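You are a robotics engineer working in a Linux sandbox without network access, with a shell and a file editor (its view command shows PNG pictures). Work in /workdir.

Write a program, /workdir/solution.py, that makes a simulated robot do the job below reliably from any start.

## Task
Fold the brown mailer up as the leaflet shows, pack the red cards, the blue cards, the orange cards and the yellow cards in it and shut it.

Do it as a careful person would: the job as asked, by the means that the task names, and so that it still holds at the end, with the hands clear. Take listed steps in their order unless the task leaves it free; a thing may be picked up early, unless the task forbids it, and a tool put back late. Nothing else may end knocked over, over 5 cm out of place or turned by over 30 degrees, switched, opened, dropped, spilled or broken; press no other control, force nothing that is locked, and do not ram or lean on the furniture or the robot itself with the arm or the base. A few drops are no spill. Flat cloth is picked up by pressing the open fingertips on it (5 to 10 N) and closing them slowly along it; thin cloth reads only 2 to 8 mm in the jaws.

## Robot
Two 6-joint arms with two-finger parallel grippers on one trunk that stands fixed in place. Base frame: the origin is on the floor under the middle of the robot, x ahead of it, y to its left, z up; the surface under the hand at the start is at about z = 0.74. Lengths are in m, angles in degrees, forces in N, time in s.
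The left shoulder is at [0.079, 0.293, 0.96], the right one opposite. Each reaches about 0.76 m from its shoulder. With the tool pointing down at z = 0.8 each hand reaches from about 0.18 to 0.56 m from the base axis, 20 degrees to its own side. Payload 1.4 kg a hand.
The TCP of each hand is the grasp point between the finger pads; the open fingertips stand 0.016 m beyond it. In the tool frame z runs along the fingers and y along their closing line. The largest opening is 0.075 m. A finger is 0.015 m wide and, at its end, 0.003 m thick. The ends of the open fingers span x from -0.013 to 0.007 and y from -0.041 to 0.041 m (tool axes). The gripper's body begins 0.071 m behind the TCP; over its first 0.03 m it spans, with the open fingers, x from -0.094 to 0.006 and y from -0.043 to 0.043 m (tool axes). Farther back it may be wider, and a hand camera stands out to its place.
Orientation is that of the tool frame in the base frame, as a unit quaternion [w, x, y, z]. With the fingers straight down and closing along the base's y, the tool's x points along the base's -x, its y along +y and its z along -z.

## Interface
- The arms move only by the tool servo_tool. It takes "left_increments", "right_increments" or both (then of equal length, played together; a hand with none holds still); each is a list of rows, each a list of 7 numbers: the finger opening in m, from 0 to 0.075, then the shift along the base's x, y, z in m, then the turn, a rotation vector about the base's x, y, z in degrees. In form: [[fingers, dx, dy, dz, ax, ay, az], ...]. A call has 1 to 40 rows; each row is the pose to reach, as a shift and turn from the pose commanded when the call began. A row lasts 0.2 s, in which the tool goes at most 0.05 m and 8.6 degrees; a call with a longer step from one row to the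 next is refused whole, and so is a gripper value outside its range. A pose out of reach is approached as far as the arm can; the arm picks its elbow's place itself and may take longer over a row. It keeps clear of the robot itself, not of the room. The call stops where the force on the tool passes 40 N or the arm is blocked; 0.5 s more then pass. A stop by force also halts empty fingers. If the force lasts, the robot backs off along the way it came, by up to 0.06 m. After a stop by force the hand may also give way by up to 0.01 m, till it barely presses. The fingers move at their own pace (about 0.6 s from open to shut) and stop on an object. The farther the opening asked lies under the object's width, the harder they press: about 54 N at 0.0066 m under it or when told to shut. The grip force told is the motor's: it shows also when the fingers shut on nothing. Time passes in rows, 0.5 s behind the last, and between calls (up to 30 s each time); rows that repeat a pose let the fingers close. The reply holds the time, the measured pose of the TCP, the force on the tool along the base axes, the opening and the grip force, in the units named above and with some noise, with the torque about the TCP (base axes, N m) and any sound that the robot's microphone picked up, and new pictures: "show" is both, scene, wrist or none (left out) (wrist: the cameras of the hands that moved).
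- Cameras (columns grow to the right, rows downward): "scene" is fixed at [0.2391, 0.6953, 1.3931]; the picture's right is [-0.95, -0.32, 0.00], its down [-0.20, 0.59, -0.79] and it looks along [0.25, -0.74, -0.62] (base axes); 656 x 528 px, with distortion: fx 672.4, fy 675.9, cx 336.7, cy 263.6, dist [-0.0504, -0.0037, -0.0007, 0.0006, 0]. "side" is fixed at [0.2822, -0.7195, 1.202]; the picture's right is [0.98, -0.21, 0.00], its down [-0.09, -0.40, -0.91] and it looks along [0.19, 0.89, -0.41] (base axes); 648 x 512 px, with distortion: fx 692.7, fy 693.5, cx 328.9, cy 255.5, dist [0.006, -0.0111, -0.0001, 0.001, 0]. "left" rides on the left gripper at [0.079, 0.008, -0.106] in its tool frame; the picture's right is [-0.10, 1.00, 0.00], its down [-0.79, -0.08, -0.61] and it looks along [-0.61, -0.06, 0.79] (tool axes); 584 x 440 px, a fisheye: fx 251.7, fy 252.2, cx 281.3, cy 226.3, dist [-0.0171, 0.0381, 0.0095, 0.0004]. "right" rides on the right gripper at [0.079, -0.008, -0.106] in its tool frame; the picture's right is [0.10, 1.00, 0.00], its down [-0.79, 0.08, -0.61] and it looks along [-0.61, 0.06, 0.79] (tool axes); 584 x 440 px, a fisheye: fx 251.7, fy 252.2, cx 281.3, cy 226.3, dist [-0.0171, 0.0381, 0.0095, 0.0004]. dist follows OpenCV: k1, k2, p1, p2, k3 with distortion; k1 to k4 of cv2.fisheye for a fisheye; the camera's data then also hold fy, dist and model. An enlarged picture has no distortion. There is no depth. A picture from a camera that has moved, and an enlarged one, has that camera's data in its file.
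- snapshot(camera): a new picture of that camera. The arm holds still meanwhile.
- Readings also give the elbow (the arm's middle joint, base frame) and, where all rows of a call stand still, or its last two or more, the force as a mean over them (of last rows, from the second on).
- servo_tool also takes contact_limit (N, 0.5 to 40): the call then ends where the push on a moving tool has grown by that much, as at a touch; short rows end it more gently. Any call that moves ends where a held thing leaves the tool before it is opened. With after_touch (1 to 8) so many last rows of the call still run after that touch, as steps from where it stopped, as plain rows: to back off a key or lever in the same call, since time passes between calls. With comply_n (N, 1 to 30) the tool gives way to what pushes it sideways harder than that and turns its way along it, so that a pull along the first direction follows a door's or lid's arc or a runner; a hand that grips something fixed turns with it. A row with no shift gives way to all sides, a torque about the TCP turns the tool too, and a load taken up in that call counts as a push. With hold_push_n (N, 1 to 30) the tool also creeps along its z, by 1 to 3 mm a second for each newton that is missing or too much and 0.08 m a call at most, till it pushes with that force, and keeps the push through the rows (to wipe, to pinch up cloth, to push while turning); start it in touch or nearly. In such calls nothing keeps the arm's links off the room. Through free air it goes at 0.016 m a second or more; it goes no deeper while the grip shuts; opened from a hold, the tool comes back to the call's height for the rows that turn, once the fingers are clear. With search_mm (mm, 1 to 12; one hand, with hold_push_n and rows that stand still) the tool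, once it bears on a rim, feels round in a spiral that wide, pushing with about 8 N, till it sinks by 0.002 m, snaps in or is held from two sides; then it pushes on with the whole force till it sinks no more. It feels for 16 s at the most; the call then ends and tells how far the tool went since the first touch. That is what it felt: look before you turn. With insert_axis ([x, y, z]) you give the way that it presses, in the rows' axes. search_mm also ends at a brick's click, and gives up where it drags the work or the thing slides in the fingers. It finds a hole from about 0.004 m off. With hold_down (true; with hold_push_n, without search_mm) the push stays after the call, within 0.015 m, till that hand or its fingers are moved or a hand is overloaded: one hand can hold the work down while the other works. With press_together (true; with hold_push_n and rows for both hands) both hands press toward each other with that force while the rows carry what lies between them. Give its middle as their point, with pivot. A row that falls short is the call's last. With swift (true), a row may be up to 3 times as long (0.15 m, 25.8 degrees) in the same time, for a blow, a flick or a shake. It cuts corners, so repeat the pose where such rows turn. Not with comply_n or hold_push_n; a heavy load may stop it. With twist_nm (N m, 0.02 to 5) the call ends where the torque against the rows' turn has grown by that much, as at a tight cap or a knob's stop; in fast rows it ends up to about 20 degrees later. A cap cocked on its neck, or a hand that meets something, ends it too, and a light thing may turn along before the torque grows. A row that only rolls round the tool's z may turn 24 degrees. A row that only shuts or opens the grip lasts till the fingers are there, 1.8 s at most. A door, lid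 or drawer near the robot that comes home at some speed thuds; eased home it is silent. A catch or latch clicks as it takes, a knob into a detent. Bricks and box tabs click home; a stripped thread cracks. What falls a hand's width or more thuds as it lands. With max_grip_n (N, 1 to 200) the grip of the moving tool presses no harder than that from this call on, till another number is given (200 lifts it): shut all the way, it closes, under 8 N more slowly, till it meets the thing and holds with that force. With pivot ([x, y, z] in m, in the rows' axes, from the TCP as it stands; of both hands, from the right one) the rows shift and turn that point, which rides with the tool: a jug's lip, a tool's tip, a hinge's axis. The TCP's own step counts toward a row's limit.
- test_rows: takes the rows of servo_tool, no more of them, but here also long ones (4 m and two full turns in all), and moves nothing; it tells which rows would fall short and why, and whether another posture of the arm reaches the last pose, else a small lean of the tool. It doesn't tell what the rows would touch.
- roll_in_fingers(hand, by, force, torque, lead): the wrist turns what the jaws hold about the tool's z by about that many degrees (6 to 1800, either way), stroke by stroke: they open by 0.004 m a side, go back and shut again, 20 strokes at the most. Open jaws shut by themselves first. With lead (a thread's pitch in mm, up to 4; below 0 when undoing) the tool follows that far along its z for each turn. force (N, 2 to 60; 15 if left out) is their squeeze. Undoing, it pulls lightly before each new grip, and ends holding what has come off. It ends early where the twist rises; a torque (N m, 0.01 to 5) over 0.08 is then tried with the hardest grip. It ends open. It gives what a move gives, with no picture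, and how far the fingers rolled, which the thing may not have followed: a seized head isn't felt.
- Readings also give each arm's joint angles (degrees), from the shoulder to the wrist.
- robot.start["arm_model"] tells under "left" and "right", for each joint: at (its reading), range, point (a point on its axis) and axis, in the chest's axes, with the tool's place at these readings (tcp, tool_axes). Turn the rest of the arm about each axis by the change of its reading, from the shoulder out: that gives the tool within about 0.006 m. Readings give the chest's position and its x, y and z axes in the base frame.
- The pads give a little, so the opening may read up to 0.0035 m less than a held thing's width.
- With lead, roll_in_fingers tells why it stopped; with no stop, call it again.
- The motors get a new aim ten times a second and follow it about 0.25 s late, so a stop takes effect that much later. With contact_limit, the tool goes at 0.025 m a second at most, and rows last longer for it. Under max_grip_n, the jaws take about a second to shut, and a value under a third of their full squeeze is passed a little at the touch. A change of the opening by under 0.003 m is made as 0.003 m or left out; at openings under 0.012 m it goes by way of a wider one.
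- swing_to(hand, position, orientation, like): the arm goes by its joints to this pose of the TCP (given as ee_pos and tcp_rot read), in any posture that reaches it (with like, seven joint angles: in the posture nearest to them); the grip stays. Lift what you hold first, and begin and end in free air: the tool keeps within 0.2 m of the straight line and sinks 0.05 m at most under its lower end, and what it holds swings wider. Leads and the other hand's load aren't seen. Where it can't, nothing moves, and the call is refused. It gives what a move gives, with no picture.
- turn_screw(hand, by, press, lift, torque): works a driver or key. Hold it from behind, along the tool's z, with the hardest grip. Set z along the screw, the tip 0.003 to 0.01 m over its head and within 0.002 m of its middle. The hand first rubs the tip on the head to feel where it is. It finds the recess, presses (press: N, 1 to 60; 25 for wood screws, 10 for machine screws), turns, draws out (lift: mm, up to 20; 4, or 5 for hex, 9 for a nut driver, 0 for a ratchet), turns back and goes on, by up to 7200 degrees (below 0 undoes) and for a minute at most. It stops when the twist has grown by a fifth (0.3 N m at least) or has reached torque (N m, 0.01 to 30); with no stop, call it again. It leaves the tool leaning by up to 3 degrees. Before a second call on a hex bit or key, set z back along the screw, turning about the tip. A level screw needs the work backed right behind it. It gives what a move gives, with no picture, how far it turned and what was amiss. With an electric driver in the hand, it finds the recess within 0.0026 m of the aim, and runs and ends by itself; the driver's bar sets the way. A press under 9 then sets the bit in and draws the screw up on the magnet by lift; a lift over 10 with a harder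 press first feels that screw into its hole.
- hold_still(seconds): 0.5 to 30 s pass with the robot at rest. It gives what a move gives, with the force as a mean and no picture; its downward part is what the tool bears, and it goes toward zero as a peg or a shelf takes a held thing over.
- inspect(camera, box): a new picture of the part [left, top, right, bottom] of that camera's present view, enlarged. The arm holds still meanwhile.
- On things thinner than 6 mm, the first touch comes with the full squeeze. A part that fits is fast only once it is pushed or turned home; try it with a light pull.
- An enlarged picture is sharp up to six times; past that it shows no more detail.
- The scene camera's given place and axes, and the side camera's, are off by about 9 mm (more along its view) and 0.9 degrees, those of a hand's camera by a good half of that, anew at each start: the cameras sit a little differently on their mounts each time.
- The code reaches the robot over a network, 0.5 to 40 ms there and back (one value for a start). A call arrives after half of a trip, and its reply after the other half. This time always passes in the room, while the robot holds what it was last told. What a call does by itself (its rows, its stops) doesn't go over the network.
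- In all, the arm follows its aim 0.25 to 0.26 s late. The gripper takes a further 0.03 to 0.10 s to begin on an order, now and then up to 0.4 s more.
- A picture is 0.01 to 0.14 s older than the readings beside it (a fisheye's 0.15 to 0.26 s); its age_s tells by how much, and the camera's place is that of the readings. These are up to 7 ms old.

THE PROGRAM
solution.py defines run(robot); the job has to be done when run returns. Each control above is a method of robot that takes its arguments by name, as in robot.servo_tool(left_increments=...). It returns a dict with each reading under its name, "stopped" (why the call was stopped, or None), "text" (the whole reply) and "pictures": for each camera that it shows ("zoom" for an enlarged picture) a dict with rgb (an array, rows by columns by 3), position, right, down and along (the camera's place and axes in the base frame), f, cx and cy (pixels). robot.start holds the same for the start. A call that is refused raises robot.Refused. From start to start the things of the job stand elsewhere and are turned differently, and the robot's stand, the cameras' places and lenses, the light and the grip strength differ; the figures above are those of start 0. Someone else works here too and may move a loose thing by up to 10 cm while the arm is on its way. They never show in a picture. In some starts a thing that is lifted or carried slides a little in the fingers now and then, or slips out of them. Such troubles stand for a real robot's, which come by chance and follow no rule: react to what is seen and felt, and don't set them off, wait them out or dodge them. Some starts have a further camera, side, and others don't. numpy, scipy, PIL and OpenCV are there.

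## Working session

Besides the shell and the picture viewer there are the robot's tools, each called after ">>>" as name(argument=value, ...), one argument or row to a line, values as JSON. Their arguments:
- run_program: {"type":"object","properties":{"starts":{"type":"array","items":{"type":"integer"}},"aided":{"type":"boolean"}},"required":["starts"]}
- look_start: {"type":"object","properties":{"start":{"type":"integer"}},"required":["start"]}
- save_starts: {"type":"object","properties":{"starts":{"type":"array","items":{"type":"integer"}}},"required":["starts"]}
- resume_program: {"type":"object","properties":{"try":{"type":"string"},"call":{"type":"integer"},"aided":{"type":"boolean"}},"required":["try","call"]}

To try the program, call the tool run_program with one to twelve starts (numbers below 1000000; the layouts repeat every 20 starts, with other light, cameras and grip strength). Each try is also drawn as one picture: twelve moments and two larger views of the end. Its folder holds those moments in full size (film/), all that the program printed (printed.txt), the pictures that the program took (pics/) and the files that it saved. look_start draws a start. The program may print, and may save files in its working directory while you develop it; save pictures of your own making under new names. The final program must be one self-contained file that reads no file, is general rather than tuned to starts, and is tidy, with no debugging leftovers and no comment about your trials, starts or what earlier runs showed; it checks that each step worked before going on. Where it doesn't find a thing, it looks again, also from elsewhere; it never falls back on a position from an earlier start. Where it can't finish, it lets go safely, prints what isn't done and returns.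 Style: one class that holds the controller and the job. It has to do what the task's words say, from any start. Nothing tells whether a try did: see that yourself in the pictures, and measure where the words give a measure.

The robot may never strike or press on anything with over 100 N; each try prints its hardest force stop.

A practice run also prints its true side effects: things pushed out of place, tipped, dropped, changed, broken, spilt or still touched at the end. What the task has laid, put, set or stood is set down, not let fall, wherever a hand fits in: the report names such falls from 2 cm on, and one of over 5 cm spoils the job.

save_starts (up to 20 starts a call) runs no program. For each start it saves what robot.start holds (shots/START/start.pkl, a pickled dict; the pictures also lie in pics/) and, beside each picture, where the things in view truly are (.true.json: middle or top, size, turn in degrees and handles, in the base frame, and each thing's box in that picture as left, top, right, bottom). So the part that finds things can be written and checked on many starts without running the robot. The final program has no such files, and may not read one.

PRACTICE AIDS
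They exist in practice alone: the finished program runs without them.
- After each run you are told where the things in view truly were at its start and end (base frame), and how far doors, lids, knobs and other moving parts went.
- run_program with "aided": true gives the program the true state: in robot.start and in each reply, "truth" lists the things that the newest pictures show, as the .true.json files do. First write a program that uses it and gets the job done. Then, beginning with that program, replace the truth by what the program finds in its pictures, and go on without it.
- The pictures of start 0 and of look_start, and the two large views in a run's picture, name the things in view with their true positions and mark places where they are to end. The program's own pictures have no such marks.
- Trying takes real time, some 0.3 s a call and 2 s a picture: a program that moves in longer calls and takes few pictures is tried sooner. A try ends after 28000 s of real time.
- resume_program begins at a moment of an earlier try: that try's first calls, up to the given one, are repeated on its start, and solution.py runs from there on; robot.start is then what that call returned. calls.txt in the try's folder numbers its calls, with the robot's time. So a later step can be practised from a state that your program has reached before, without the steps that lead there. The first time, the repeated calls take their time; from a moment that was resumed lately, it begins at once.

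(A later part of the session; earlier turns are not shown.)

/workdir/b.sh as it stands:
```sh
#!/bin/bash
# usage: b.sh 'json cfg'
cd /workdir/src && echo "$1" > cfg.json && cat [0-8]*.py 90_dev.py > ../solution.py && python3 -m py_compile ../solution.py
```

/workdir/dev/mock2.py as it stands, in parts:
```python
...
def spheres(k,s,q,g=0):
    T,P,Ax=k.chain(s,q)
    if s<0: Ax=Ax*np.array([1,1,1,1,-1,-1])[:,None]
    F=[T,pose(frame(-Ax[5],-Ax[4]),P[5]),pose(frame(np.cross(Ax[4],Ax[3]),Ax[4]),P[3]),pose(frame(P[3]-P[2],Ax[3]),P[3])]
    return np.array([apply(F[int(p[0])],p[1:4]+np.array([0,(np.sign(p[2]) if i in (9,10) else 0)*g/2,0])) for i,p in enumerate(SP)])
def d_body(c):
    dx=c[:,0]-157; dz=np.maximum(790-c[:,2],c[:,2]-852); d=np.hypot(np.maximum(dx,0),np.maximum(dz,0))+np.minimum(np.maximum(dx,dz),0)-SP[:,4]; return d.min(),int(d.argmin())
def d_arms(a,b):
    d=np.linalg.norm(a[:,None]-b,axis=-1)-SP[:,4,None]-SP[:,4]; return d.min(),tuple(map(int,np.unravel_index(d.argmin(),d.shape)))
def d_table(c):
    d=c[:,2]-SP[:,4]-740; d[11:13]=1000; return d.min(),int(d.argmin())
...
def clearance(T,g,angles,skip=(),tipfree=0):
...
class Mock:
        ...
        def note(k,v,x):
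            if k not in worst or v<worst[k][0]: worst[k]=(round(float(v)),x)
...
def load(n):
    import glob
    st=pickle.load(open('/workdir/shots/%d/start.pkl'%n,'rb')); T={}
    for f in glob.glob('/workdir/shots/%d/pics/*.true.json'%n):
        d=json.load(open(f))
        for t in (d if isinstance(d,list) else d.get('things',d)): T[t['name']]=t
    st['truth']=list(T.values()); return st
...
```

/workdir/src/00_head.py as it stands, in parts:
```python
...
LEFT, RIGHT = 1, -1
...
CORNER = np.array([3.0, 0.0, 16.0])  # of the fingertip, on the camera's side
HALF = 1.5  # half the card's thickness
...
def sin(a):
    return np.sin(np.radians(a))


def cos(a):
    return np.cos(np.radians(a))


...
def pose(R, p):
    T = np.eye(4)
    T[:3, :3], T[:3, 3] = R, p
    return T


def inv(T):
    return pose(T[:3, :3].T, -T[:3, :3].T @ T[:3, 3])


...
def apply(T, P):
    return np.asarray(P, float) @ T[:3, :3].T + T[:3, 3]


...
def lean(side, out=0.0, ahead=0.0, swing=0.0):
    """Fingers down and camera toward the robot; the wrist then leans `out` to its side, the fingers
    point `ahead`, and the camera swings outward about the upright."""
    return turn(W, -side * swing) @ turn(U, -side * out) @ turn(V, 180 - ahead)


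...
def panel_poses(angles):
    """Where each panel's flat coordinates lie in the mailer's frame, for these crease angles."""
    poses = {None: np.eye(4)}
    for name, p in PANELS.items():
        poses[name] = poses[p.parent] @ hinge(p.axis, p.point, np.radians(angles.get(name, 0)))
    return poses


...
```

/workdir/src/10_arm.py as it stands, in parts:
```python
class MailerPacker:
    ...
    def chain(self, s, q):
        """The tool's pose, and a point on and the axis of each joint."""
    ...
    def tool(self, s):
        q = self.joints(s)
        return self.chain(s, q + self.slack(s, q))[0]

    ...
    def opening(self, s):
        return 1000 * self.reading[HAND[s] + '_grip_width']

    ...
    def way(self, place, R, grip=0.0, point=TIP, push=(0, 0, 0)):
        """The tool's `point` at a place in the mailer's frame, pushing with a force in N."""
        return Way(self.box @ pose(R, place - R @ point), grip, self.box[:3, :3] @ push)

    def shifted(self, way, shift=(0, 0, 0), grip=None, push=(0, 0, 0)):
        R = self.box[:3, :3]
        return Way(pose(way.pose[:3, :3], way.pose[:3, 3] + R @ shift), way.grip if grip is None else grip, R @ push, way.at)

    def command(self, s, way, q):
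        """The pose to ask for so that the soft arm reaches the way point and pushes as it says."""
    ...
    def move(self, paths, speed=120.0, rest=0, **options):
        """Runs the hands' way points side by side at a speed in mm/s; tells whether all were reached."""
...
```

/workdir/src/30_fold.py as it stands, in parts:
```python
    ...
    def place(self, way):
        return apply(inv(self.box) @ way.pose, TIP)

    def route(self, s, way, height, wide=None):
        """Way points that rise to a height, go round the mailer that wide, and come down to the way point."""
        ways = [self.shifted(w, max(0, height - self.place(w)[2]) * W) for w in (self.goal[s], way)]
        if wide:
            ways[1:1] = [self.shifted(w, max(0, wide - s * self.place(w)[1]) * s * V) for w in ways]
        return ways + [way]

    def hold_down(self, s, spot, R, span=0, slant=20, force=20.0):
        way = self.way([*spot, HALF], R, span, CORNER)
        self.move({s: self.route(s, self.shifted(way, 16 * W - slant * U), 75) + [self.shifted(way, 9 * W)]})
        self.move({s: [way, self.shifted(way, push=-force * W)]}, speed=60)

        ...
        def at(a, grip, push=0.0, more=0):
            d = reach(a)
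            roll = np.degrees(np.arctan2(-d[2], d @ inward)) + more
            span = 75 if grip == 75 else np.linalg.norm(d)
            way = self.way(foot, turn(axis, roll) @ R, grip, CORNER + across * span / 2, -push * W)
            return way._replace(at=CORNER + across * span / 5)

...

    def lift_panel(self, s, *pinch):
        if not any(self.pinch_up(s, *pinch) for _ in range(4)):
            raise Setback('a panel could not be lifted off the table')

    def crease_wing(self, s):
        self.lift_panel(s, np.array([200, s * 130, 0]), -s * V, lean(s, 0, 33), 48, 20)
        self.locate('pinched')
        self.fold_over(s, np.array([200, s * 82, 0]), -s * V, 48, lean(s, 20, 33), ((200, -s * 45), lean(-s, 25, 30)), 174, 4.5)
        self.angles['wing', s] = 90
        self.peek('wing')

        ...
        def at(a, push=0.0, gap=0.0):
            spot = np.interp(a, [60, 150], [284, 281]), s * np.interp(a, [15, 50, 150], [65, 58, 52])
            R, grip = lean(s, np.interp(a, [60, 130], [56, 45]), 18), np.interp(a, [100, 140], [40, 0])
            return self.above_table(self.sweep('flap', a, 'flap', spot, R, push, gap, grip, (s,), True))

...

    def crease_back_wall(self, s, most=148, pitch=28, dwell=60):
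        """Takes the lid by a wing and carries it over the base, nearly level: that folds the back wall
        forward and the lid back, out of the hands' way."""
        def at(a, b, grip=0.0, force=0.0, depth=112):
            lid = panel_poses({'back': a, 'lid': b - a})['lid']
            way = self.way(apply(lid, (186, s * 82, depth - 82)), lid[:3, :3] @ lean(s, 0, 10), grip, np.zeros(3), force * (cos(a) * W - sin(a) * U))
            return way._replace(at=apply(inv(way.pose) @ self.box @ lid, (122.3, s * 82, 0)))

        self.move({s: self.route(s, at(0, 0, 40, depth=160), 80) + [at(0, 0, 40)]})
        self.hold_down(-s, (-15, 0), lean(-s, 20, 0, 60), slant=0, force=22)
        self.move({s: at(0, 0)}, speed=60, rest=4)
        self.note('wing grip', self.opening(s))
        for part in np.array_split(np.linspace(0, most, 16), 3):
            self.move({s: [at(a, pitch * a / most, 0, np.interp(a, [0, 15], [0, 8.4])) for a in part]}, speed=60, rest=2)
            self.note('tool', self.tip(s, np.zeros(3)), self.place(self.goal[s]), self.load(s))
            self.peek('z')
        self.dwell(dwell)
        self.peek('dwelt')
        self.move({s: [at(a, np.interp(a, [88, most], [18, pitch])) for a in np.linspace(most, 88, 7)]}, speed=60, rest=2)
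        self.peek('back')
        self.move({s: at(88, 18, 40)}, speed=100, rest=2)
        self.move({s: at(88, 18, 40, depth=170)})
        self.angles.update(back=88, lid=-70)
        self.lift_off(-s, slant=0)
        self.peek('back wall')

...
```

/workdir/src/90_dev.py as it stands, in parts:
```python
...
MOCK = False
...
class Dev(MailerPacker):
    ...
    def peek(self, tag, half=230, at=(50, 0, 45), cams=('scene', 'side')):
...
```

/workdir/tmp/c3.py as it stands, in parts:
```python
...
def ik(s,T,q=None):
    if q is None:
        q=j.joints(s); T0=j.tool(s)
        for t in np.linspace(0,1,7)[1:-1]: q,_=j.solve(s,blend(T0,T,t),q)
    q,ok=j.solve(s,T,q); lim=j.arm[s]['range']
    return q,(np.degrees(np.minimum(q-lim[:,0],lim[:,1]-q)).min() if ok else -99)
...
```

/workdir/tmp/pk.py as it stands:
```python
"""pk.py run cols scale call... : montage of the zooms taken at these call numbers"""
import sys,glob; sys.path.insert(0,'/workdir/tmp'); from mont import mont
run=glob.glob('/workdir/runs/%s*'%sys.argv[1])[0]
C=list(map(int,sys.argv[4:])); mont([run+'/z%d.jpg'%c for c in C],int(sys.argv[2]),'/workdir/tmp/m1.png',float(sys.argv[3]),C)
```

```bash
cd /workdir; cat > tmp/c6.py <<'E'
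import sys; sys.argv=sys.argv[:1]
exec(open('/workdir/tmp/c3.py').read())
def arm(s,w,q=None):
    """true spheres, commanded spheres, joint margin"""
    q,_=ik(s,w.pose,q); T,_,_=j.chain(s,q)
    if np.abs(T-w.pose).max()>.5: return None
    lim=j.arm[s]['range']; mg=np.degrees(np.minimum(q-lim[:,0],lim[:,1]-q)); mg[2]-=13
    j.drive[s]=(q,0); j.command(s,w,q); qc=j.drive[s][0]
    mc=np.degrees(np.minimum(qc-lim[:,0],lim[:,1]-qc)); mc[2]-=13
    return spheres(j,s,q,w.grip),spheres(j,s,qc,w.grip),min(mg.min(),mc.min()),q
def hold(spot,R,force,span=0): return j.way([*spot,HALF],R,span,CORNER,-force*W)
def margins(s,w,a,others,shapes,skip=()):
    """smallest surplus over the needed clearances"""
    if a is None: return (-99,'reach')
    m=[(a[2]-5,'ik'),(min(d_body(a[0])[0],d_body(a[1])[0])-26,'body'),(d_table(a[0])[0]-5,'table')]
    m+=[(d_arms(x,y)[0]-22,'arms') for b in others for x in a[:2] for y in b[:2]]
    if min(m)[0]>-15: m+=[(lambda c:(c[0]-4,c[1][0] if c[1] else ''))(clearance(inv(j.box)@w.pose,w.grip,A,skip=skip)) for A in shapes]
    return min(m,key=lambda x:x[0])
E
cat > tmp/c7.py <<'E'
exec(open('/workdir/tmp/c6.py').read())
s=LEFT
for bx in (280,320):
  j.box=pose(np.eye(3),[bx,10,741.5])
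  for pitch,a0 in((12,5),):
    P=[];S=[]
    for a in (0,45,90,120,150):
        b=pitch*a/150; A={'back':a,'lid':b-a,'flap':104,('wing',1):90,('wing',-1):100}; lid=panel_poses(A)['lid']
        w=j.way(apply(lid,(186,82,30)),lid[:3,:3]@lean(s,0,a0),0,np.zeros(3),8.4*(cos(a)*W-sin(a)*U)); r=arm(s,w); P.append(r); S.append(A)
        print(a,margins(s,w,r,[],[A],[('wing',1)]),end=' ')
    res=[]
    for u,v,out,ah,sw in itertools.product((-20,-5),(-25,0,25),(20,32,44),(-10,5,20),(0,30,60)):
        w=hold((u,v),lean(-s,out,ah,sw),24); mm=margins(-s,w,arm(-s,w),P,S[-1:]); res.append((round(mm[0]),str(mm[1]),u,v,out,ah,sw))
    res.sort(reverse=True); print('\n',bx,res[:14])
E
python3 tmp/c7.py
```

```text
0 (np.float64(7.25833114948667), 'flap') 45 (np.float64(7.258331149486647), 'flap') 90 (np.float64(7.258331149486702), 'flap') 120 (np.float64(7.258331149486629), 'flap') 150 (np.float64(7.258331149486644), 'flap') 
 280 [(-2, "('wing', -1)", -20, -25, 20, 20, 60), (-5, 'back', -5, 0, 32, 20, 60), (-5, 'back', -5, 0, 32, 5, 30), (-5, 'back', -5, -25, 32, 20, 60), (-5, 'back', -5, -25, 20, 20, 60), (-5, 'back', -20, 25, 44, 5, 30), (-5, 'back', -20, 0, 32, 20, 60), (-5, 'back', -20, -25, 32, 20, 60), (-5, 'back', -20, -25, 32, -10, 30), (-5, 'arms', -20, 25, 44, 20, 60), (-6, 'arms', -5, -25, 20, 5, 30), (-6, "('wing', -1)", -20, 0, 44, 20, 60), (-7, 'flap', -5, 25, 44, 20, 60), (-8, 'flap', -20, -25, 44, 5, 60)]
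0 (np.float64(7.25833114948667), 'flap') 45 (np.float64(7.258331149486647), 'flap') 90 (np.float64(7.258331149486702), 'flap') 120 (np.float64(7.258331149486629), 'flap') 150 (np.float64(7.258331149486644), 'flap') 
 320 [(-2, "('wing', -1)", -20, -25, 20, 20, 60), (-5, 'back', -5, 0, 32, 20, 60), (-5, 'back', -5, 0, 32, 5, 30), (-5, 'back', -5, -25, 44, 20, 30), (-5, 'back', -5, -25, 44, -10, 0), (-5, 'back', -5, -25, 32, 20, 60), (-5, 'back', -5, -25, 20, 20, 60), (-5, 'back', -5, -25, 20, 5, 30), (-5, 'back', -20, 25, 44, 5, 30), (-5, 'back', -20, 25, 32, -10, 0), (-5, 'back', -20, 0, 32, 20, 60), (-5, 'back', -20, 0, 32, 5, 30), (-5, 'back', -20, 0, 20, -10, 0), (-5, 'back', -20, -25, 44, -10, 0)]
```

```bash
cd /workdir; sed -i 's/itertools.product((-20,-5),(-25,0,25),(20,32,44),(-10,5,20),(0,30,60))/itertools.product((-30,-15),(-15,10),(0,12,24,36),(20,32,44),(45,70,90))/; s/for bx in (280,320)/for bx in (280,320,395)/' tmp/c7.py; python3 tmp/c7.py | grep -v float64
```

```text
 280 [(5, 'arms', -30, -15, 12, 32, 90), (1, "('wing', -1)", -30, -15, 24, 32, 90), (0, 'body', -30, 10, 12, 44, 90), (0, 'back', -15, 10, 24, 32, 70), (-1, 'arms', -15, 10, 12, 44, 90), (-1, "('wing', -1)", -15, -15, 12, 32, 90), (-3, 'lid', -30, 10, 24, 44, 90), (-4, 'body', -30, -15, 24, 32, 70), (-4, 'back', -15, -15, 24, 32, 90), (-4, 'back', -30, 10, 36, 44, 90), (-4, 'back', -30, -15, 36, 32, 90), (-4, "('wing', -1)", -15, -15, 12, 44, 90), (-4, "('wing', -1)", -30, -15, 12, 44, 90), (-5, 'lid', -15, 10, 24, 44, 90)]
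 320 [(16, 'arms', -30, -15, 0, 32, 90), (9, 'body', -30, 10, 0, 44, 90), (8, 'arms', -30, -15, 12, 32, 70), (8, "('wing', -1)", -30, -15, 0, 44, 90), (7, 'arms', -15, 10, 0, 44, 90), (7, 'arms', -15, -15, 0, 32, 90), (4, 'lid', -30, 10, 24, 44, 70), (3, 'arms', -30, -15, 12, 32, 90), (2, 'body', -15, -15, 0, 32, 70), (1, 'arms', -30, 10, 12, 44, 90), (1, "('wing', -1)", -30, -15, 24, 32, 90), (0, "('wing', -1)", -15, -15, 12, 32, 70), (-1, 'body', -15, 10, 12, 44, 70), (-1, 'arms', -15, 10, 24, 32, 70)]Traceback (most recent call last):
  File "/workdir/tmp/c7.py", line 13, in <module>
    w=hold((u,v),lean(-s,out,ah,sw),24); mm=margins(-s,w,arm(-s,w),P,S[-1:]); res.append((round(mm[0]),str(mm[1]),u,v,out,ah,sw))
                                            ~~~~~~~^^^^^^^^^^^^^^^^^^^^^^^^^
  File "<string>", line 16, in margins
TypeError: 'NoneType' object is not subscriptable
```

```bash
cd /workdir; python3 - <<'E'
p='src/30_fold.py'; s=open(p).read()
s=s.replace("self.hold_down(-s, (-15, 0), lean(-s, 20, 0, 60), slant=0, force=22)","self.hold_down(-s, (-22, -s * 12), lean(-s, 10, 34, 90), slant=0, force=26)")
s=s.replace("most=148, pitch=28, dwell=60","most=148, pitch=14, dwell=60").replace("lid[:3, :3] @ lean(s, 0, 10)","lid[:3, :3] @ lean(s, 0, 6)")
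s=s.replace("np.interp(a, [88, most], [18, pitch])","pitch").replace("at(88, 18, 40","at(88, pitch, 40")
s=s.replace("((200, -s * 45), lean(-s, 25, 30)), 174, 4.5)","((185, -s * 22), lean(-s, 22, 25)), 170, 4.5)")
open(p,'w').write(s)
E
./b.sh "$(cat src/cfg.json)"; python3 dev/mock2.py 14
```

```text
dry run done: 40 calls 93 s!! 14 call 10 ['crease_wing:410', 'fold_over:391'] {'arms': (19, ('16/23', (5, 9, 'held')))}
!! 14 call 11 ['crease_wing:410', 'fold_over:395'] {'arms': (20, ('0/11', (5, 9, 'held')))}
!! 14 call 19 ['crease_wing:408', 'lift_panel:404', '<genexpr>:404', 'pinch_up:370'] {'arms': (22, ('1/9', (17, 9)))}
!! 14 call 23 ['crease_wing:410', 'fold_over:391'] {'arms': (19, ('16/23', (4, 10, 'held')))}
!! 14 call 24 ['crease_wing:410', 'fold_over:395'] {'arms': (20, ('0/11', (4, 10, 'held')))}
```

>>> resume_program(
  try="042_start14",
  call=36,
  aided=true,
)

```text
start 14: the program ran to its end; ended at 284 s after 70 calls; force stops 0; side effects: none; picture: runs/043_start14/film.png
truly, at the start (base frame, m): brown mailer middle [0.387, -0.012, 0.741], turned -91.0 degrees; red cards middle [0.493, 0.213, 0.749], turned 0.0 degrees; brown mailer inside top [0.391, -0.012, 0.743], turned -91.0 degrees; blue cards middle [0.595, -0.2, 0.749], turned 2.0 degrees; orange cards middle [0.585, 0.191, 0.749], turned 10.0 degrees; yellow cards middle [0.673, -0.243, 0.749], turned -17.0 degrees; pink ticket roll middle [0.288, -0.433, 0.755], turned -65.0 degrees; pink ticket roll middle [0.36, -0.432, 0.755], turned -15.0 degrees; pink ticket roll middle [0.422, -0.388, 0.755], turned 10.0 degrees; pink ticket roll middle [0.284, -0.36, 0.755], turned -90.0 degrees; pink ticket roll middle [0.356, -0.358, 0.755], turned -40.0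 degrees; peg stand middle [0.547, -0.39, 0.767], turned -90.0 degrees; brown mailer right inner wall middle [0.384, -0.198, 0.741], turned to 0.0 degrees (shut 90.0, open 0.0); brown mailer left inner wall middle [0.391, 0.175, 0.741], turned to 0.0 degrees (shut 90.0, open 0.0); brown mailer right wall top middle [0.385, -0.167, 0.741], turned to 0.0 degrees (shut 90.0, open 0.0); brown mailer left wall top middle [0.39, 0.143, 0.741], turned to 0.0 degrees (shut 90.0, open 0.0)
truly, at the end (base frame, m): brown mailer middle [0.325, 0.001, 0.742], turned -87.0 degrees; red cards middle [0.493, 0.213, 0.749], turned 0.0 degrees; brown mailer inside top [0.329, 0.001, 0.743], turned -87.0 degrees; blue cards middle [0.595, -0.2, 0.749], turned 2.0 degrees; orange cards middle [0.585, 0.191, 0.749], turned 10.0 degrees; yellow cards middle [0.673, -0.243, 0.749], turned -17.0 degrees; brown mailer right wall top middle [0.333, -0.154, 0.742], turned to 0.2 degrees (shut 90.0, open 0.0); brown mailer right outer wall middle [0.331, -0.121, 0.742], turned to 0.0 degrees (shut 90.0, open 0.0); brown mailer right inner wall middle [0.335, -0.185, 0.742], turned to -0.0 degrees (shut 90.0, open 0.0); brown mailer right front ear middle [0.24, -0.122, 0.742], turned to 0.0 degrees (shut 90.0, open 0.0); brown mailer left back ear middle [0.411, 0.124, 0.742], turned to 0.1 degrees (shut 90.0, open 0.0); brown mailer right back ear middle [0.423, -0.113, 0.742], turned to 0.1 degrees (shut 90.0, open 0.0); brown mailer back wall middle [0.418, 0.006, 0.742], turned to -0.0 degrees (shut 90.0, open 0.0); brown mailer left lid wing middle [0.506, 0.113, 0.744], turned to 7.0 degrees (shut 90.0, open 0.0); brown mailer left outer wall middle [0.319, 0.123, 0.742], turned to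 0.0 degrees (shut 90.0, open 0.0); brown mailer lid middle [0.51, 0.01, 0.741], turned to 0.0 degrees (shut 90.0, open 0.0)
truly, parts that move: brown mailer right inner wall turns from 90 (shut) to 0 (open) degrees: 0 at the start, 0 to 0 on the way, -0 at the end; brown mailer left inner wall turns from 90 (shut) to 0 (open) degrees: 0 at the start, 0 to 0 on the way, -0 at the end; brown mailer right wall top turns from 90 (shut) to 0 (open) degrees: 0 at the start, 0 to 0.2 on the way, 0.2 at the end; brown mailer left wall top turns from 90 (shut) to 0 (open) degrees: 0 at the start, 0 to 0.2 on the way, 0.2 at the end; brown mailer right outer wall turns from 90 (shut) to 0 (open) degrees: 0 at the start, 0 to 0 on the way, 0 at the end; brown mailer left outer wall turns from 90 (shut) to 0 (open) degrees: 0 at the start, 0 to 0 on the way, 0 at the end; brown mailer right back ear turns from 90 (shut) to 0 (open) degrees: 0 at the start, 0 to 0.1 on the way, 0.1 at the end; brown mailer left back ear turns from 90 (shut) to 0 (open) degrees: 0 at the start, 0 to 0.1 on the way, 0.1 at the end
pinch 59.6 55.4 23.2
#44 t147 pinched: flap 104 wR 14 off [ 2.  -1.8  0. ] -0.4 tilt 0
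#50 t159 pressed: flap 104 wR 172 off [-0.  -0.6  0. ] 0.3 tilt 0
#55 t166 wing: flap 104 wR 93 off [-0.  -0.3  0. ] 0.1 tilt 0
#57 t166 locate: flap 104 wR 93 off [-0.  -0.3  0. ] 0.1 tilt 0
pinch 62.5 57.2 23.0
NOTE 63 ['left hand out of reach, approached as far as the arm can: row 2 (row 2: the arm would meet the other arm; short by 0.003 m and 0.0 degrees)']
#65 t177 pinched: flap 104 wL 14 wR 93 off [2.  2.8 0. ] 1.0 tilt 0
NOTE 66 ['left hand out of reach, approached as far as the arm can: row 1 (row 1: the arm would meet the other arm; short by 0.011 m and 0.0 degrees)']
NOTE 67 ['right hand out of reach, approached as far as the arm can: row 2 (row 2: the arm would meet the other arm; short by 0.023 m and 3.0 degrees)']
NOTE 68 ['right hand out of reach, approached as far as the arm can: row 1 (row 1: the arm would meet the other arm; short by 0.004 m and 0.0 degrees)']
#71 t188 pressed: flap 104 wL 8 wR 93 off [ 15.  -18.7   0. ] -5.1 tilt 0
#76 t193 wing: flap 104 wL 8 wR 92 off [18.  -6.4  0. ] 2.8 tilt 0
#78 t193 locate: flap 104 wL 8 wR 92 off [18.  -6.4  0. ] 2.8 tilt 0
== checkpoint wings call 78
wing grip 0.0
tool [94.5 79.6 54. ] [168.9  82.   64.1] [ 2.   4.1 13.3]
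#85 t207 z: wL 7 off [ 0.2 -0.1  0. ] -0.0 tilt 0
tool [31.  91.2 50.2] [120.3  82.   82.9] [ 2.4  4.6 17.5]
#88 t210 z:  off [ 0.2 -0.1  0. ] -0.0 tilt 0
tool [10.6 94.4 18.6] [77.4 82.  61.4] [-0.1  5.6 22.4]
#91 t213 z:  off [ 0.2 -0.1  0. ] -0.0 tilt 0
#95 t274 dwelt:  off [ 0.2 -0.1  0. ] -0.0 tilt 0
#98 t277 back: wL 7 off [ 0.1 -0.2  0. ] 0.1 tilt 0
#104 t284 back wall: wL 7 off [0.3 0.2 0. ] -0.1 tilt 0
#106 t284 locate: wL 7 off [0.3 0.2 0. ] -0.1 tilt 0
== checkpoint back call 106
```

```bash
cd /workdir; python3 - <<'E'
p='src/30_fold.py'; s=open(p).read()
s=s.replace("""    def lift_panel(self, s, *pinch):
""","""    def make_room(self, s):
        \"\"\"Takes the other hand out to its own side.\"\"\"
        other = self.goal[-s]
        rise, shift = max(0, 85 - self.place(other)[2]) * W, max(0, 190 + s * self.place(other)[1]) * -s * V
        self.move({-s: [self.shifted(other, rise), self.shifted(other, rise + shift)]})

    def lift_panel(self, s, *pinch):
        self.make_room(s)
""")
s=s.replace("((185, -s * 22), lean(-s, 22, 25)), 170, 4.5)","((185, -s * 26), lean(-s, 22, 25)), 172, 4.5, 30)")
open(p,'w').write(s)
E
./b.sh '{"resume":["042_start14","flap"],"before":["j.box=pose(np.eye(3),[294,10,741.5]);j.angles[\"flap\"]=104"],"steps":["j.crease_wing(RIGHT)","j.locate()","j.crease_wing(LEFT)","j.locate()","@wings","j.crease_back_wall(LEFT)","j.locate()","@back"]}'; python3 dev/mock2.py 14
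```

```text
dry run done: 44 calls 96 s
```

>>> resume_program(
  try="042_start14",
  call=36,
  aided=true,
)

```text
start 14: the program ran to its end; ended at 354 s after 74 calls; force stops 0; side effects: none; picture: runs/044_start14/film.png
truly, at the start (base frame, m): brown mailer middle [0.387, -0.012, 0.741], turned -91.0 degrees; red cards middle [0.493, 0.213, 0.749], turned 0.0 degrees; brown mailer inside top [0.391, -0.012, 0.743], turned -91.0 degrees; blue cards middle [0.595, -0.2, 0.749], turned 2.0 degrees; orange cards middle [0.585, 0.191, 0.749], turned 10.0 degrees; yellow cards middle [0.673, -0.243, 0.749], turned -17.0 degrees; pink ticket roll middle [0.288, -0.433, 0.755], turned -65.0 degrees; pink ticket roll middle [0.36, -0.432, 0.755], turned -15.0 degrees; pink ticket roll middle [0.422, -0.388, 0.755], turned 10.0 degrees; pink ticket roll middle [0.284, -0.36, 0.755], turned -90.0 degrees; pink ticket roll middle [0.356, -0.358, 0.755], turned -40.0 degrees; peg stand middle [0.547, -0.39, 0.767], turned -90.0 degrees; brown mailer right inner wall middle [0.384, -0.198, 0.741], turned to 0.0 degrees (shut 90.0, open 0.0); brown mailer left inner wall middle [0.391, 0.175, 0.741], turned to 0.0 degrees (shut 90.0, open 0.0); brown mailer right wall top middle [0.385, -0.167, 0.741], turned to 0.0 degrees (shut 90.0, open 0.0); brown mailer left wall top middle [0.39, 0.143, 0.741], turned to 0.0 degrees (shut 90.0, open 0.0)
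truly, at the end (base frame, m): brown mailer middle [0.3, 0.01, 0.741], turned -85.0 degrees; red cards middle [0.493, 0.213, 0.749], turned 0.0 degrees; brown mailer inside top [0.304, 0.01, 0.743], turned -85.0 degrees; blue cards middle [0.595, -0.2, 0.749], turned 2.0 degrees; orange cards middle [0.585, 0.191, 0.749], turned 10.0 degrees; yellow cards middle [0.673, -0.243, 0.749], turned -17.0 degrees; brown mailer right wall top middle [0.312, -0.145, 0.742], turned to 0.2 degrees (shut 90.0, open 0.0); brown mailer right outer wall middle [0.31, -0.112, 0.742], turned to 0.0 degrees (shut 90.0, open 0.0); brown mailer right inner wall middle [0.315, -0.176, 0.742], turned to -0.0 degrees (shut 90.0, open 0.0); brown mailer right front ear middle [0.218, -0.116, 0.742], turned to 0.0 degrees (shut 90.0, open 0.0); brown mailer left lid wing middle [0.47, 0.106, 0.789], turned to 91.3 degrees (shut 90.0, open 0.0); brown mailer right back ear middle [0.4, -0.101, 0.747], turned to 0.1 degrees (shut 90.0, open 0.0); brown mailer tuck flap middle [0.529, 0.029, 0.806], turned to 103.5 degrees (shut 90.0, open 0.0); brown mailer lid middle [0.481, 0.025, 0.768], turned to 3.5 degrees (shut 90.0, open 0.0); brown mailer left back ear middle [0.381, 0.135, 0.747], turned to 0.1 degrees (shut 90.0, open 0.0); brown mailer back wall middle [0.392, 0.017, 0.747], turned to 10.8 degrees (shut 90.0, open 0.0)
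truly, parts that move: brown mailer right inner wall turns from 90 (shut) to 0 (open) degrees: 0 at the start, 0 to 0 on the way, -0 at the end; brown mailer left inner wall turns from 90 (shut) to 0 (open) degrees: 0 at the start, 0 to 0 on the way, -0 at the end; brown mailer right wall top turns from 90 (shut) to 0 (open) degrees: 0 at the start, 0 to 0.2 on the way, 0.2 at the end; brown mailer left wall top turns from 90 (shut) to 0 (open) degrees: 0 at the start, 0 to 0.2 on the way, 0.2 at the end; brown mailer right back ear turns from 90 (shut) to 0 (open) degrees: 0 at the start, 0 to 0.1 on the way, 0.1 at the end; brown mailer right lid wing turns from 90 (shut) to 0 (open) degrees: 0.1 at the start, 0.1 to 172 on the way, 103.6 at the end; brown mailer left lid wing turns from 90 (shut) to 0 (open) degrees: 0.2 at the start, 0.1 to 172 on the way, 91.3 at the end; brown mailer tuck flap turns from 90 (shut) to 0 (open) degrees: 103.7 at the start, 103.5 to 103.7 on the way, 103.5 at the end
pinch 61.6 57.6 23.4
#45 t148 pinched: flap 104 wR 14 off [ 1.  -1.8  0. ] -0.0 tilt 0
#51 t160 pressed: flap 104 wR 172 off [-0.1  0.2  0. ] -0.0 tilt 0
#57 t198 wing: flap 104 wR 104 off [0.1 0.2 0. ] -0.0 tilt 0
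#59 t198 locate: flap 104 wR 104 off [0.1 0.2 0. ] -0.0 tilt 0
pinch 62.3 58.3 23.2
#68 t214 pinched: flap 104 wL 15 wR 104 off [3.8 2.4 0. ] 0.5 tilt 0
#74 t225 pressed: flap 104 wL 172 wR 104 off [-0.   0.2  0. ] -0.0 tilt 0
#80 t263 wing: flap 104 wL 104 wR 104 off [0.  0.3 0. ] -0.0 tilt 0
#82 t263 locate: flap 104 wL 104 wR 104 off [0.  0.3 0. ] -0.0 tilt 0
== checkpoint wings call 82
wing grip 2.2
tool [158.8  86.7  76.8] [168.9  82.   64.1] [-8.8 -0.2  6. ]
#89 t277 z: back 28 flap 104 lid -12 wL 90 off [-2.9  0.7  0. ] 1.9 tilt 0
tool [128.3  91.4  95.9] [120.3  82.   82.9] [-13.   -1.6   0.4]
#92 t280 z: back 38 flap 104 lid -9 wL 91 off [-7.9  1.7  0. ] 4.4 tilt 0
tool [118.1  90.1  92.8] [77.4 82.  61.4] [-11.3  -3.4  -7.4]
#95 t283 z: back 27 flap 104 lid 15 wL 91 off [-8.   1.3  0. ] 4.5 tilt 0
#99 t344 dwelt: back 26 flap 104 lid 16 wL 91 off [-9.   1.3  0. ] 4.7 tilt 0
#102 t346 back: back 34 flap 104 lid -1 wL 91 off [-8.9  1.1  0. ] 4.6 tilt 0
#108 t353 back wall: back 11 flap 104 lid 4 wL 91 off [-8.4  2.   0. ] 4.7 tilt 0
#110 t353 locate: back 11 flap 104 lid 4 wL 91 off [-8.4  2.   0. ] 4.7 tilt 0
== checkpoint back call 110
```

```bash
cd /workdir; python3 tmp/pk.py 044 3 0.62 88 91 94 89 92 95
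```

```text
(no output)
```

View /workdir/tmp/m1.png

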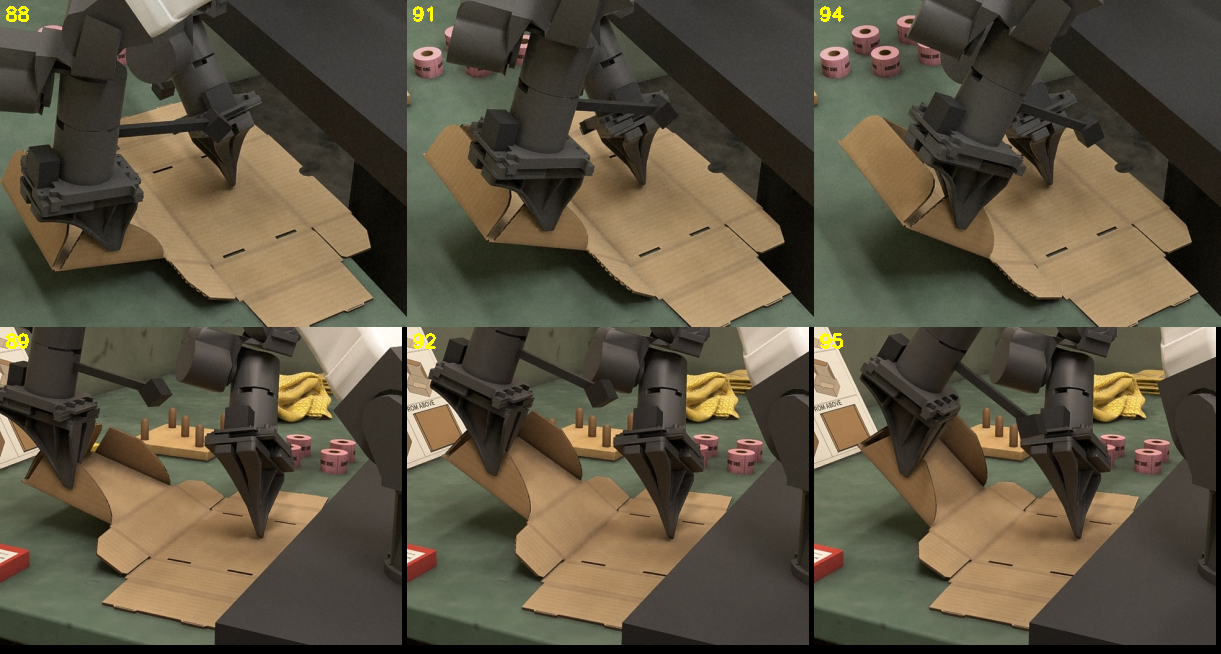

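```bash
cd /workdir; tail -32 runs/044_start14/calls.txt | cut -c1-260; ls runs/044_start14/pics | head; grep -o "lid turns[^;]*;" runs/044_start14/*.txt | head
```

```text
79 263.2 s inspect
80 263.2 s inspect
81 263.3 s inspect
82 263.4 s inspect
83 265.7 s servo_tool
84 269.9 s servo_tool
85 271.6 s servo_tool
86 273.4 s servo_tool
87 276.6 s servo_tool
88 276.6 s inspect
89 276.6 s inspect
90 279.6 s servo_tool
91 279.7 s inspect
92 279.7 s inspect
93 282.7 s servo_tool
94 282.7 s inspect
95 282.8 s inspect
96 313.4 s hold_still
97 343.9 s hold_still
98 343.9 s inspect
99 344.0 s inspect
100 346.5 s servo_tool
101 346.6 s inspect
102 346.6 s inspect
103 348.0 s servo_tool
104 349.1 s servo_tool
105 350.9 s servo_tool
106 353.4 s servo_tool
107 353.5 s inspect
108 353.5 s inspect
109 353.6 s inspect
110 353.6 s inspect
050_zoom.json
050_zoom.png
059_zoom.json
059_zoom.png
060_zoom.json
060_zoom.png
067_zoom.json
067_zoom.png
068_zoom.json
068_zoom.png
```

```bash
cd /workdir; cat > src/x1.txt <<'E'
s=LEFT
def at(a, b, grip=0.0, force=0.0, depth=102, u=178):
    lid = panel_poses({'back': a, 'lid': b - a})['lid']
    way = j.way(apply(lid, (u, s * 82, depth - 82)), lid[:3, :3] @ lean(s, 0, 6), grip, np.zeros(3), force * (cos(a) * W - sin(a) * U))
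    return way._replace(at=apply(inv(way.pose) @ j.box @ lid, (122.3, s * 82, 0)))
def rep(tag):
    j.peek(tag, cams=('side',) if tag!='g' else ('scene','side'))
    if MOCK: return
    A=j.true_angles; lid=j.true_box@j.gauge@panel_poses(A)['lid']; T=inv(lid)@j.tool(s); z=T[:3,2]; zb=(inv(j.box)@j.tool(s))[:3,2]
    j.note('   in lid',T[:3,3],'pitch in lid',np.degrees(np.arctan2(z[0],-z[2])),'pitch',np.degrees(np.arctan2(zb[0],-zb[2])),'load',j.load(s),'grip',j.opening(s),j.reading['left_finger_force'])
j.move({s: j.route(s, at(0, 0, 40, depth=160), 80) + [at(0, 0, 40)]})
j.hold_down(-s, (-22, -s * 12), lean(-s, 10, 34, 90), slant=0, force=26)
j.move({s: at(0, 0)}, speed=60, rest=4, max_grip_n=200)
rep('g')
for a in (15,30,45,60,80,100):
    j.move({s: at(a, 0, 0, 8.4)}, speed=60, rest=2); rep('a%d'%a)
E
./b.sh '{"resume":["044_start14","wings"],"before":["j.box=pose(np.eye(3),[294,10,741.5]);j.angles.update({\"flap\":104,(\"wing\",1):100,(\"wing\",-1):100})"],"steps":["exec(open(\"/workdir/src/x1.txt\").read())"]}'; python3 dev/mock2.py 14
```

```text
dry run done: 10 calls 23 s
```

>>> resume_program(
  try="044_start14",
  call=82,
  aided=true,
)

```text
start 14: the program ran to its end; ended at 283 s after 18 calls; force stops 0; side effects: mailer is still touched; mailer left dust is still touched; mailer flap is still touched; picture: runs/045_start14/film.png
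truly, at the start (base frame, m): brown mailer middle [0.387, -0.012, 0.741], turned -91.0 degrees; red cards middle [0.493, 0.213, 0.749], turned 0.0 degrees; brown mailer inside top [0.391, -0.012, 0.743], turned -91.0 degrees; blue cards middle [0.595, -0.2, 0.749], turned 2.0 degrees; orange cards middle [0.585, 0.191, 0.749], turned 10.0 degrees; yellow cards middle [0.673, -0.243, 0.749], turned -17.0 degrees; pink ticket roll middle [0.288, -0.433, 0.755], turned -65.0 degrees; pink ticket roll middle [0.36, -0.432, 0.755], turned -15.0 degrees; pink ticket roll middle [0.422, -0.388, 0.755], turned 10.0 degrees; pink ticket roll middle [0.284, -0.36, 0.755], turned -90.0 degrees; pink ticket roll middle [0.356, -0.358, 0.755], turned -40.0 degrees; peg stand middle [0.547, -0.39, 0.767], turned -90.0 degrees; brown mailer right inner wall middle [0.384, -0.198, 0.741], turned to 0.0 degrees (shut 90.0, open 0.0); brown mailer left inner wall middle [0.391, 0.175, 0.741], turned to 0.0 degrees (shut 90.0, open 0.0); brown mailer right wall top middle [0.385, -0.167, 0.741], turned to 0.0 degrees (shut 90.0, open 0.0); brown mailer left wall top middle [0.39, 0.143, 0.741], turned to 0.0 degrees (shut 90.0, open 0.0)
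truly, at the end (base frame, m): brown mailer middle [0.299, 0.009, 0.741], turned -85.0 degrees; red cards middle [0.493, 0.213, 0.749], turned 0.0 degrees; brown mailer inside top [0.303, 0.009, 0.743], turned -85.0 degrees; blue cards middle [0.595, -0.2, 0.749], turned 2.0 degrees; orange cards middle [0.585, 0.191, 0.749], turned 10.0 degrees; yellow cards middle [0.673, -0.243, 0.749], turned -17.0 degrees; brown mailer left lid wing middle [0.455, 0.104, 0.818], turned to 90.3 degrees (shut 90.0, open 0.0); brown mailer front wall middle [0.206, 0.001, 0.742], turned to 0.2 degrees (shut 90.0, open 0.0); brown mailer lid middle [0.467, 0.023, 0.797], turned to -17.1 degrees (shut 90.0, open 0.0); brown mailer left back ear middle [0.375, 0.134, 0.758], turned to 0.1 degrees (shut 90.0, open 0.0); brown mailer tuck flap middle [0.512, 0.026, 0.839], turned to 103.4 degrees (shut 90.0, open 0.0); brown mailer right outer wall middle [0.309, -0.113, 0.742], turned to 0.1 degrees (shut 90.0, open 0.0); brown mailer back wall middle [0.386, 0.016, 0.759], turned to 36.6 degrees (shut 90.0, open 0.0); brown mailer right front ear middle [0.217, -0.117, 0.742], turned to 0.0 degrees (shut 90.0, open 0.0); brown mailer right wall top middle [0.311, -0.146, 0.742], turned to 0.2 degrees (shut 90.0, open 0.0); brown mailer right back ear middle [0.394, -0.102, 0.758], turned to 0.1 degrees (shut 90.0, open 0.0)
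truly, parts that move: brown mailer right inner wall turns from 90 (shut) to 0 (open) degrees: 0 at the start, 0 to 0 on the way, -0 at the end; brown mailer left inner wall turns from 90 (shut) to 0 (open) degrees: 0 at the start, 0 to 0 on the way, -0 at the end; brown mailer right wall top turns from 90 (shut) to 0 (open) degrees: 0 at the start, 0 to 0.2 on the way, 0.2 at the end; brown mailer left wall top turns from 90 (shut) to 0 (open) degrees: 0 at the start, 0 to 0.2 on the way, 0.2 at the end; brown mailer right back ear turns from 90 (shut) to 0 (open) degrees: 0 at the start, 0 to 0.1 on the way, 0.1 at the end; brown mailer right lid wing turns from 90 (shut) to 0 (open) degrees: 0.1 at the start, 0.1 to 172 on the way, 103.6 at the end; brown mailer left lid wing turns from 90 (shut) to 0 (open) degrees: 0.2 at the start, 0.1 to 172 on the way, 90.3 at the end; brown mailer tuck flap turns from 90 (shut) to 0 (open) degrees: 103.7 at the start, 103.4 to 103.7 on the way, 103.4 at the end
#88 t274 g: flap 104 wL 90 off [ 0.2 -0.   0. ] -0.1 tilt 0
   in lid [177.7  82.4  19. ] pitch in lid 6.1 pitch 6.0 load [-0.1  0.   0.4] grip 2.2 49.7
#90 t275 a15: back 14 flap 104 lid -14 wL 90 off [ 0.3 -0.1  0. ] -0.1 tilt 0
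   in lid [175.8  81.7  21.2] pitch in lid 5.1 pitch 5.4 load [-4.3  0.5  8.1] grip 2.2 50.0
#92 t277 a30: back 21 flap 104 lid -15 wL 90 off [-0.   0.1  0. ] 0.4 tilt 0
   in lid [175.3  80.9  22.6] pitch in lid -0.7 pitch 5.2 load [-6.3  0.5  7.6] grip 2.2 50.2
#94 t278 a45: back 26 flap 104 lid -15 wL 91 off [-2.9  0.7  0. ] 1.9 tilt 0
   in lid [175.2  80.5  23.2] pitch in lid -5.9 pitch 5.1 load [-8.  -0.2  6.8] grip 2.2 50.1
#96 t280 a60: back 31 flap 104 lid -17 wL 91 off [-4.9  1.5  0. ] 3.0 tilt 0
   in lid [174.6  79.3  23.5] pitch in lid -8.5 pitch 5.7 load [-9.8 -0.6  5.8] grip 2.2 50.1
#98 t281 a80: back 36 flap 103 lid -19 wL 90 off [-7.3  1.4  0. ] 4.0 tilt 0
   in lid [172.9  79.5  23.2] pitch in lid -8.9 pitch 7.7 load [-12.   -1.2   4.4] grip 2.2 49.5
#100 t283 a100: back 37 flap 103 lid -17 wL 90 off [-9.4  0.9  0. ] 4.8 tilt 0
   in lid [172.4  78.9  23.8] pitch in lid -9.0 pitch 10.5 load [-13.1  -1.9   1. ] grip 2.2 49.4
```

```bash
cd /workdir; cat > src/x1.txt <<'E'
s=LEFT
def at(a, b, grip=0.0, force=0.0, depth=101.5, u=152):
    lid = panel_poses({'back': a, 'lid': b - a})['lid']
    way = j.way(apply(lid, (u, s * 82, depth - 82)), lid[:3, :3] @ lean(s, 0, 0), grip, np.zeros(3), force * (cos(a) * W - sin(a) * U))
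    return way._replace(at=apply(inv(way.pose) @ j.box @ lid, (105, s * (82 - 35 * sin(a)), 0)))
def rep(tag):
    j.peek(tag, cams=('side',) if tag!='g' else ('scene','side'))
    if MOCK: return
    A=j.true_angles; lid=j.true_box@j.gauge@panel_poses(A)['lid']; T=inv(lid)@j.tool(s); z=T[:3,2]; zb=(inv(j.box)@j.tool(s))[:3,2]
    j.note('   in lid',T[:3,3],'pitch in lid',np.degrees(np.arctan2(z[0],-z[2])),'pitch',np.degrees(np.arctan2(zb[0],-zb[2])),'load',j.load(s))
j.move({s: j.route(s, at(0, 0, 40, depth=160), 80) + [at(0, 0, 40)]})
j.hold_down(-s, (-22, -s * 12), lean(-s, 12, 34, 90), slant=0, force=26)
hold=j.goal[-s]
j.move({s: at(0, 0)}, speed=60, rest=4, max_grip_n=200)
rep('g')
for a in (15,30,50,70,90,110,130,148):
    j.move({s: at(a, a/12, 0, 9.5), -s: j.shifted(hold, push=-26*W+8*sin(a)*U)}, speed=60, rest=2); rep('a%d'%a)
E
./b.sh "$(cat src/cfg.json)"; python3 dev/mock2.py 14
```

```text
dry run done: 12 calls 26 s
```

>>> resume_program(
  try="044_start14",
  call=82,
  aided=true,
)

```text
start 14: the program ran to its end; ended at 287 s after 22 calls; force stops 0; side effects: mailer is still touched; mailer left dust is still touched; picture: runs/046_start14/film.png
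truly, at the start (base frame, m): brown mailer middle [0.387, -0.012, 0.741], turned -91.0 degrees; red cards middle [0.493, 0.213, 0.749], turned 0.0 degrees; brown mailer inside top [0.391, -0.012, 0.743], turned -91.0 degrees; blue cards middle [0.595, -0.2, 0.749], turned 2.0 degrees; orange cards middle [0.585, 0.191, 0.749], turned 10.0 degrees; yellow cards middle [0.673, -0.243, 0.749], turned -17.0 degrees; pink ticket roll middle [0.288, -0.433, 0.755], turned -65.0 degrees; pink ticket roll middle [0.36, -0.432, 0.755], turned -15.0 degrees; pink ticket roll middle [0.422, -0.388, 0.755], turned 10.0 degrees; pink ticket roll middle [0.284, -0.36, 0.755], turned -90.0 degrees; pink ticket roll middle [0.356, -0.358, 0.755], turned -40.0 degrees; peg stand middle [0.547, -0.39, 0.767], turned -90.0 degrees; brown mailer right inner wall middle [0.384, -0.198, 0.741], turned to 0.0 degrees (shut 90.0, open 0.0); brown mailer left inner wall middle [0.391, 0.175, 0.741], turned to 0.0 degrees (shut 90.0, open 0.0); brown mailer right wall top middle [0.385, -0.167, 0.741], turned to 0.0 degrees (shut 90.0, open 0.0); brown mailer left wall top middle [0.39, 0.143, 0.741], turned to 0.0 degrees (shut 90.0, open 0.0)
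truly, at the end (base frame, m): brown mailer middle [0.308, 0.007, 0.741], turned -90.0 degrees; red cards middle [0.493, 0.213, 0.749], turned 0.0 degrees; brown mailer inside top [0.312, 0.007, 0.743], turned -90.0 degrees; blue cards middle [0.595, -0.2, 0.749], turned 2.0 degrees; orange cards middle [0.585, 0.191, 0.749], turned 10.0 degrees; yellow cards middle [0.673, -0.243, 0.749], turned -17.0 degrees; brown mailer left lid wing middle [0.382, 0.09, 0.811], turned to 89.3 degrees (shut 90.0, open 0.0); brown mailer left back ear middle [0.354, 0.125, 0.766], turned to -19.3 degrees (shut 90.0, open 0.0); brown mailer back wall middle [0.348, 0.008, 0.759], turned to 143.5 degrees (shut 90.0, open 0.0); brown mailer front wall middle [0.215, 0.007, 0.742], turned to 1.3 degrees (shut 90.0, open 0.0); brown mailer left outer wall middle [0.307, 0.13, 0.742], turned to 0.1 degrees (shut 90.0, open 0.0); brown mailer lid middle [0.386, 0.008, 0.79], turned to -130.5 degrees (shut 90.0, open 0.0); brown mailer right outer wall middle [0.309, -0.115, 0.742], turned to 0.1 degrees (shut 90.0, open 0.0); brown mailer left wall top middle [0.307, 0.162, 0.742], turned to 0.2 degrees (shut 90.0, open 0.0); brown mailer right back ear middle [0.356, -0.109, 0.766], turned to -19.3 degrees (shut 90.0, open 0.0); brown mailer tuck flap middle [0.435, 0.008, 0.827], turned to 103.6 degrees (shut 90.0, open 0.0)
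truly, parts that move: brown mailer right inner wall turns from 90 (shut) to 0 (open) degrees: 0 at the start, 0 to 0 on the way, -0 at the end; brown mailer left inner wall turns from 90 (shut) to 0 (open) degrees: 0 at the start, 0 to 0 on the way, -0 at the end; brown mailer right wall top turns from 90 (shut) to 0 (open) degrees: 0 at the start, 0 to 0.2 on the way, 0.2 at the end; brown mailer left wall top turns from 90 (shut) to 0 (open) degrees: 0 at the start, 0 to 0.2 on the way, 0.2 at the end; brown mailer left lid wing turns from 90 (shut) to 0 (open) degrees: 103.7 at the start, 88.6 to 103.7 on the way, 89.3 at the end; brown mailer right lid wing turns from 90 (shut) to 0 (open) degrees: 103.6 at the start, 103.6 to 103.6 on the way, 103.6 at the end; brown mailer right back ear turns from 90 (shut) to 0 (open) degrees: 0.1 at the start, -19.3 to 0.1 on the way, -19.3 at the end; brown mailer tuck flap turns from 90 (shut) to 0 (open) degrees: 103.6 at the start, 103.6 to 103.6 on the way, 103.6 at the end
#88 t274 g: flap 104 wL 90 off [ 0.2 -0.   0. ] -0.1 tilt 0
   in lid [152.   82.2  19.7] pitch in lid -0.1 pitch -0.1 load [-0.  -0.  -0.1]
#90 t275 a15: back 14 flap 104 lid -14 wL 89 off [ 0.  -0.1  0. ] 0.0 tilt 0
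   in lid [150.   81.1  22.8] pitch in lid -0.2 pitch 0.4 load [-4.4  0.3  8.9]
#92 t277 a30: back 25 flap 104 front 2 lid -25 wL 89 off [ 0. -0.  0.] 0.0 tilt 2
   in lid [147.3  81.1  27.7] pitch in lid 1.0 pitch 1.7 load [-6.7  0.2  7.5]
#94 t278 a50: back 52 flap 104 front 1 lid -49 wL 89 off [-0.   0.1  0. ] 0.4 tilt 0
   in lid [148.1  80.4  21.3] pitch in lid -0.9 pitch 2.7 load [-8.4  0.1  5. ]
#96 t280 a70: back 80 flap 104 front 1 lid -76 wL 90 off [-0.   0.1  0. ] 0.4 tilt 0
   in lid [148.   80.   21.1] pitch in lid -0.9 pitch 3.0 load [-8.6  0.4  1.5]
#98 t282 a90: back 110 flap 104 front 1 lid -106 wL 90 off [-0.2  0.2  0. ] 0.4 tilt 0
   in lid [148.5  80.3  21.5] pitch in lid -1.0 pitch 2.6 load [-7.6  1.4  0.6]
#100 t283 a110: back 128 flap 104 front 1 lid -122 wL 90 off [-0.1  0.3  0. ] 0.3 tilt 0
   in lid [148.   79.9  21.4] pitch in lid -1.1 pitch 5.2 load [-7.3  2.4  0.2]
#102 t285 a130: back 137 beL -5 beR -5 flap 104 front 1 lid -127 wL 90 off [-0.1  0.3  0. ] 0.3 tilt 0
   in lid [147.8  80.   21.6] pitch in lid -1.0 pitch 9.2 load [-6.   1.8 -5. ]
#104 t287 a148: back 144 beL -19 beR -19 flap 104 front 1 lid -130 wL 89 off [-0.1  0.3  0. ] 0.3 tilt 0
   in lid [147.9  80.3  21.1] pitch in lid -0.9 pitch 12.1 load [ -2.8   0.3 -12.1]
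```

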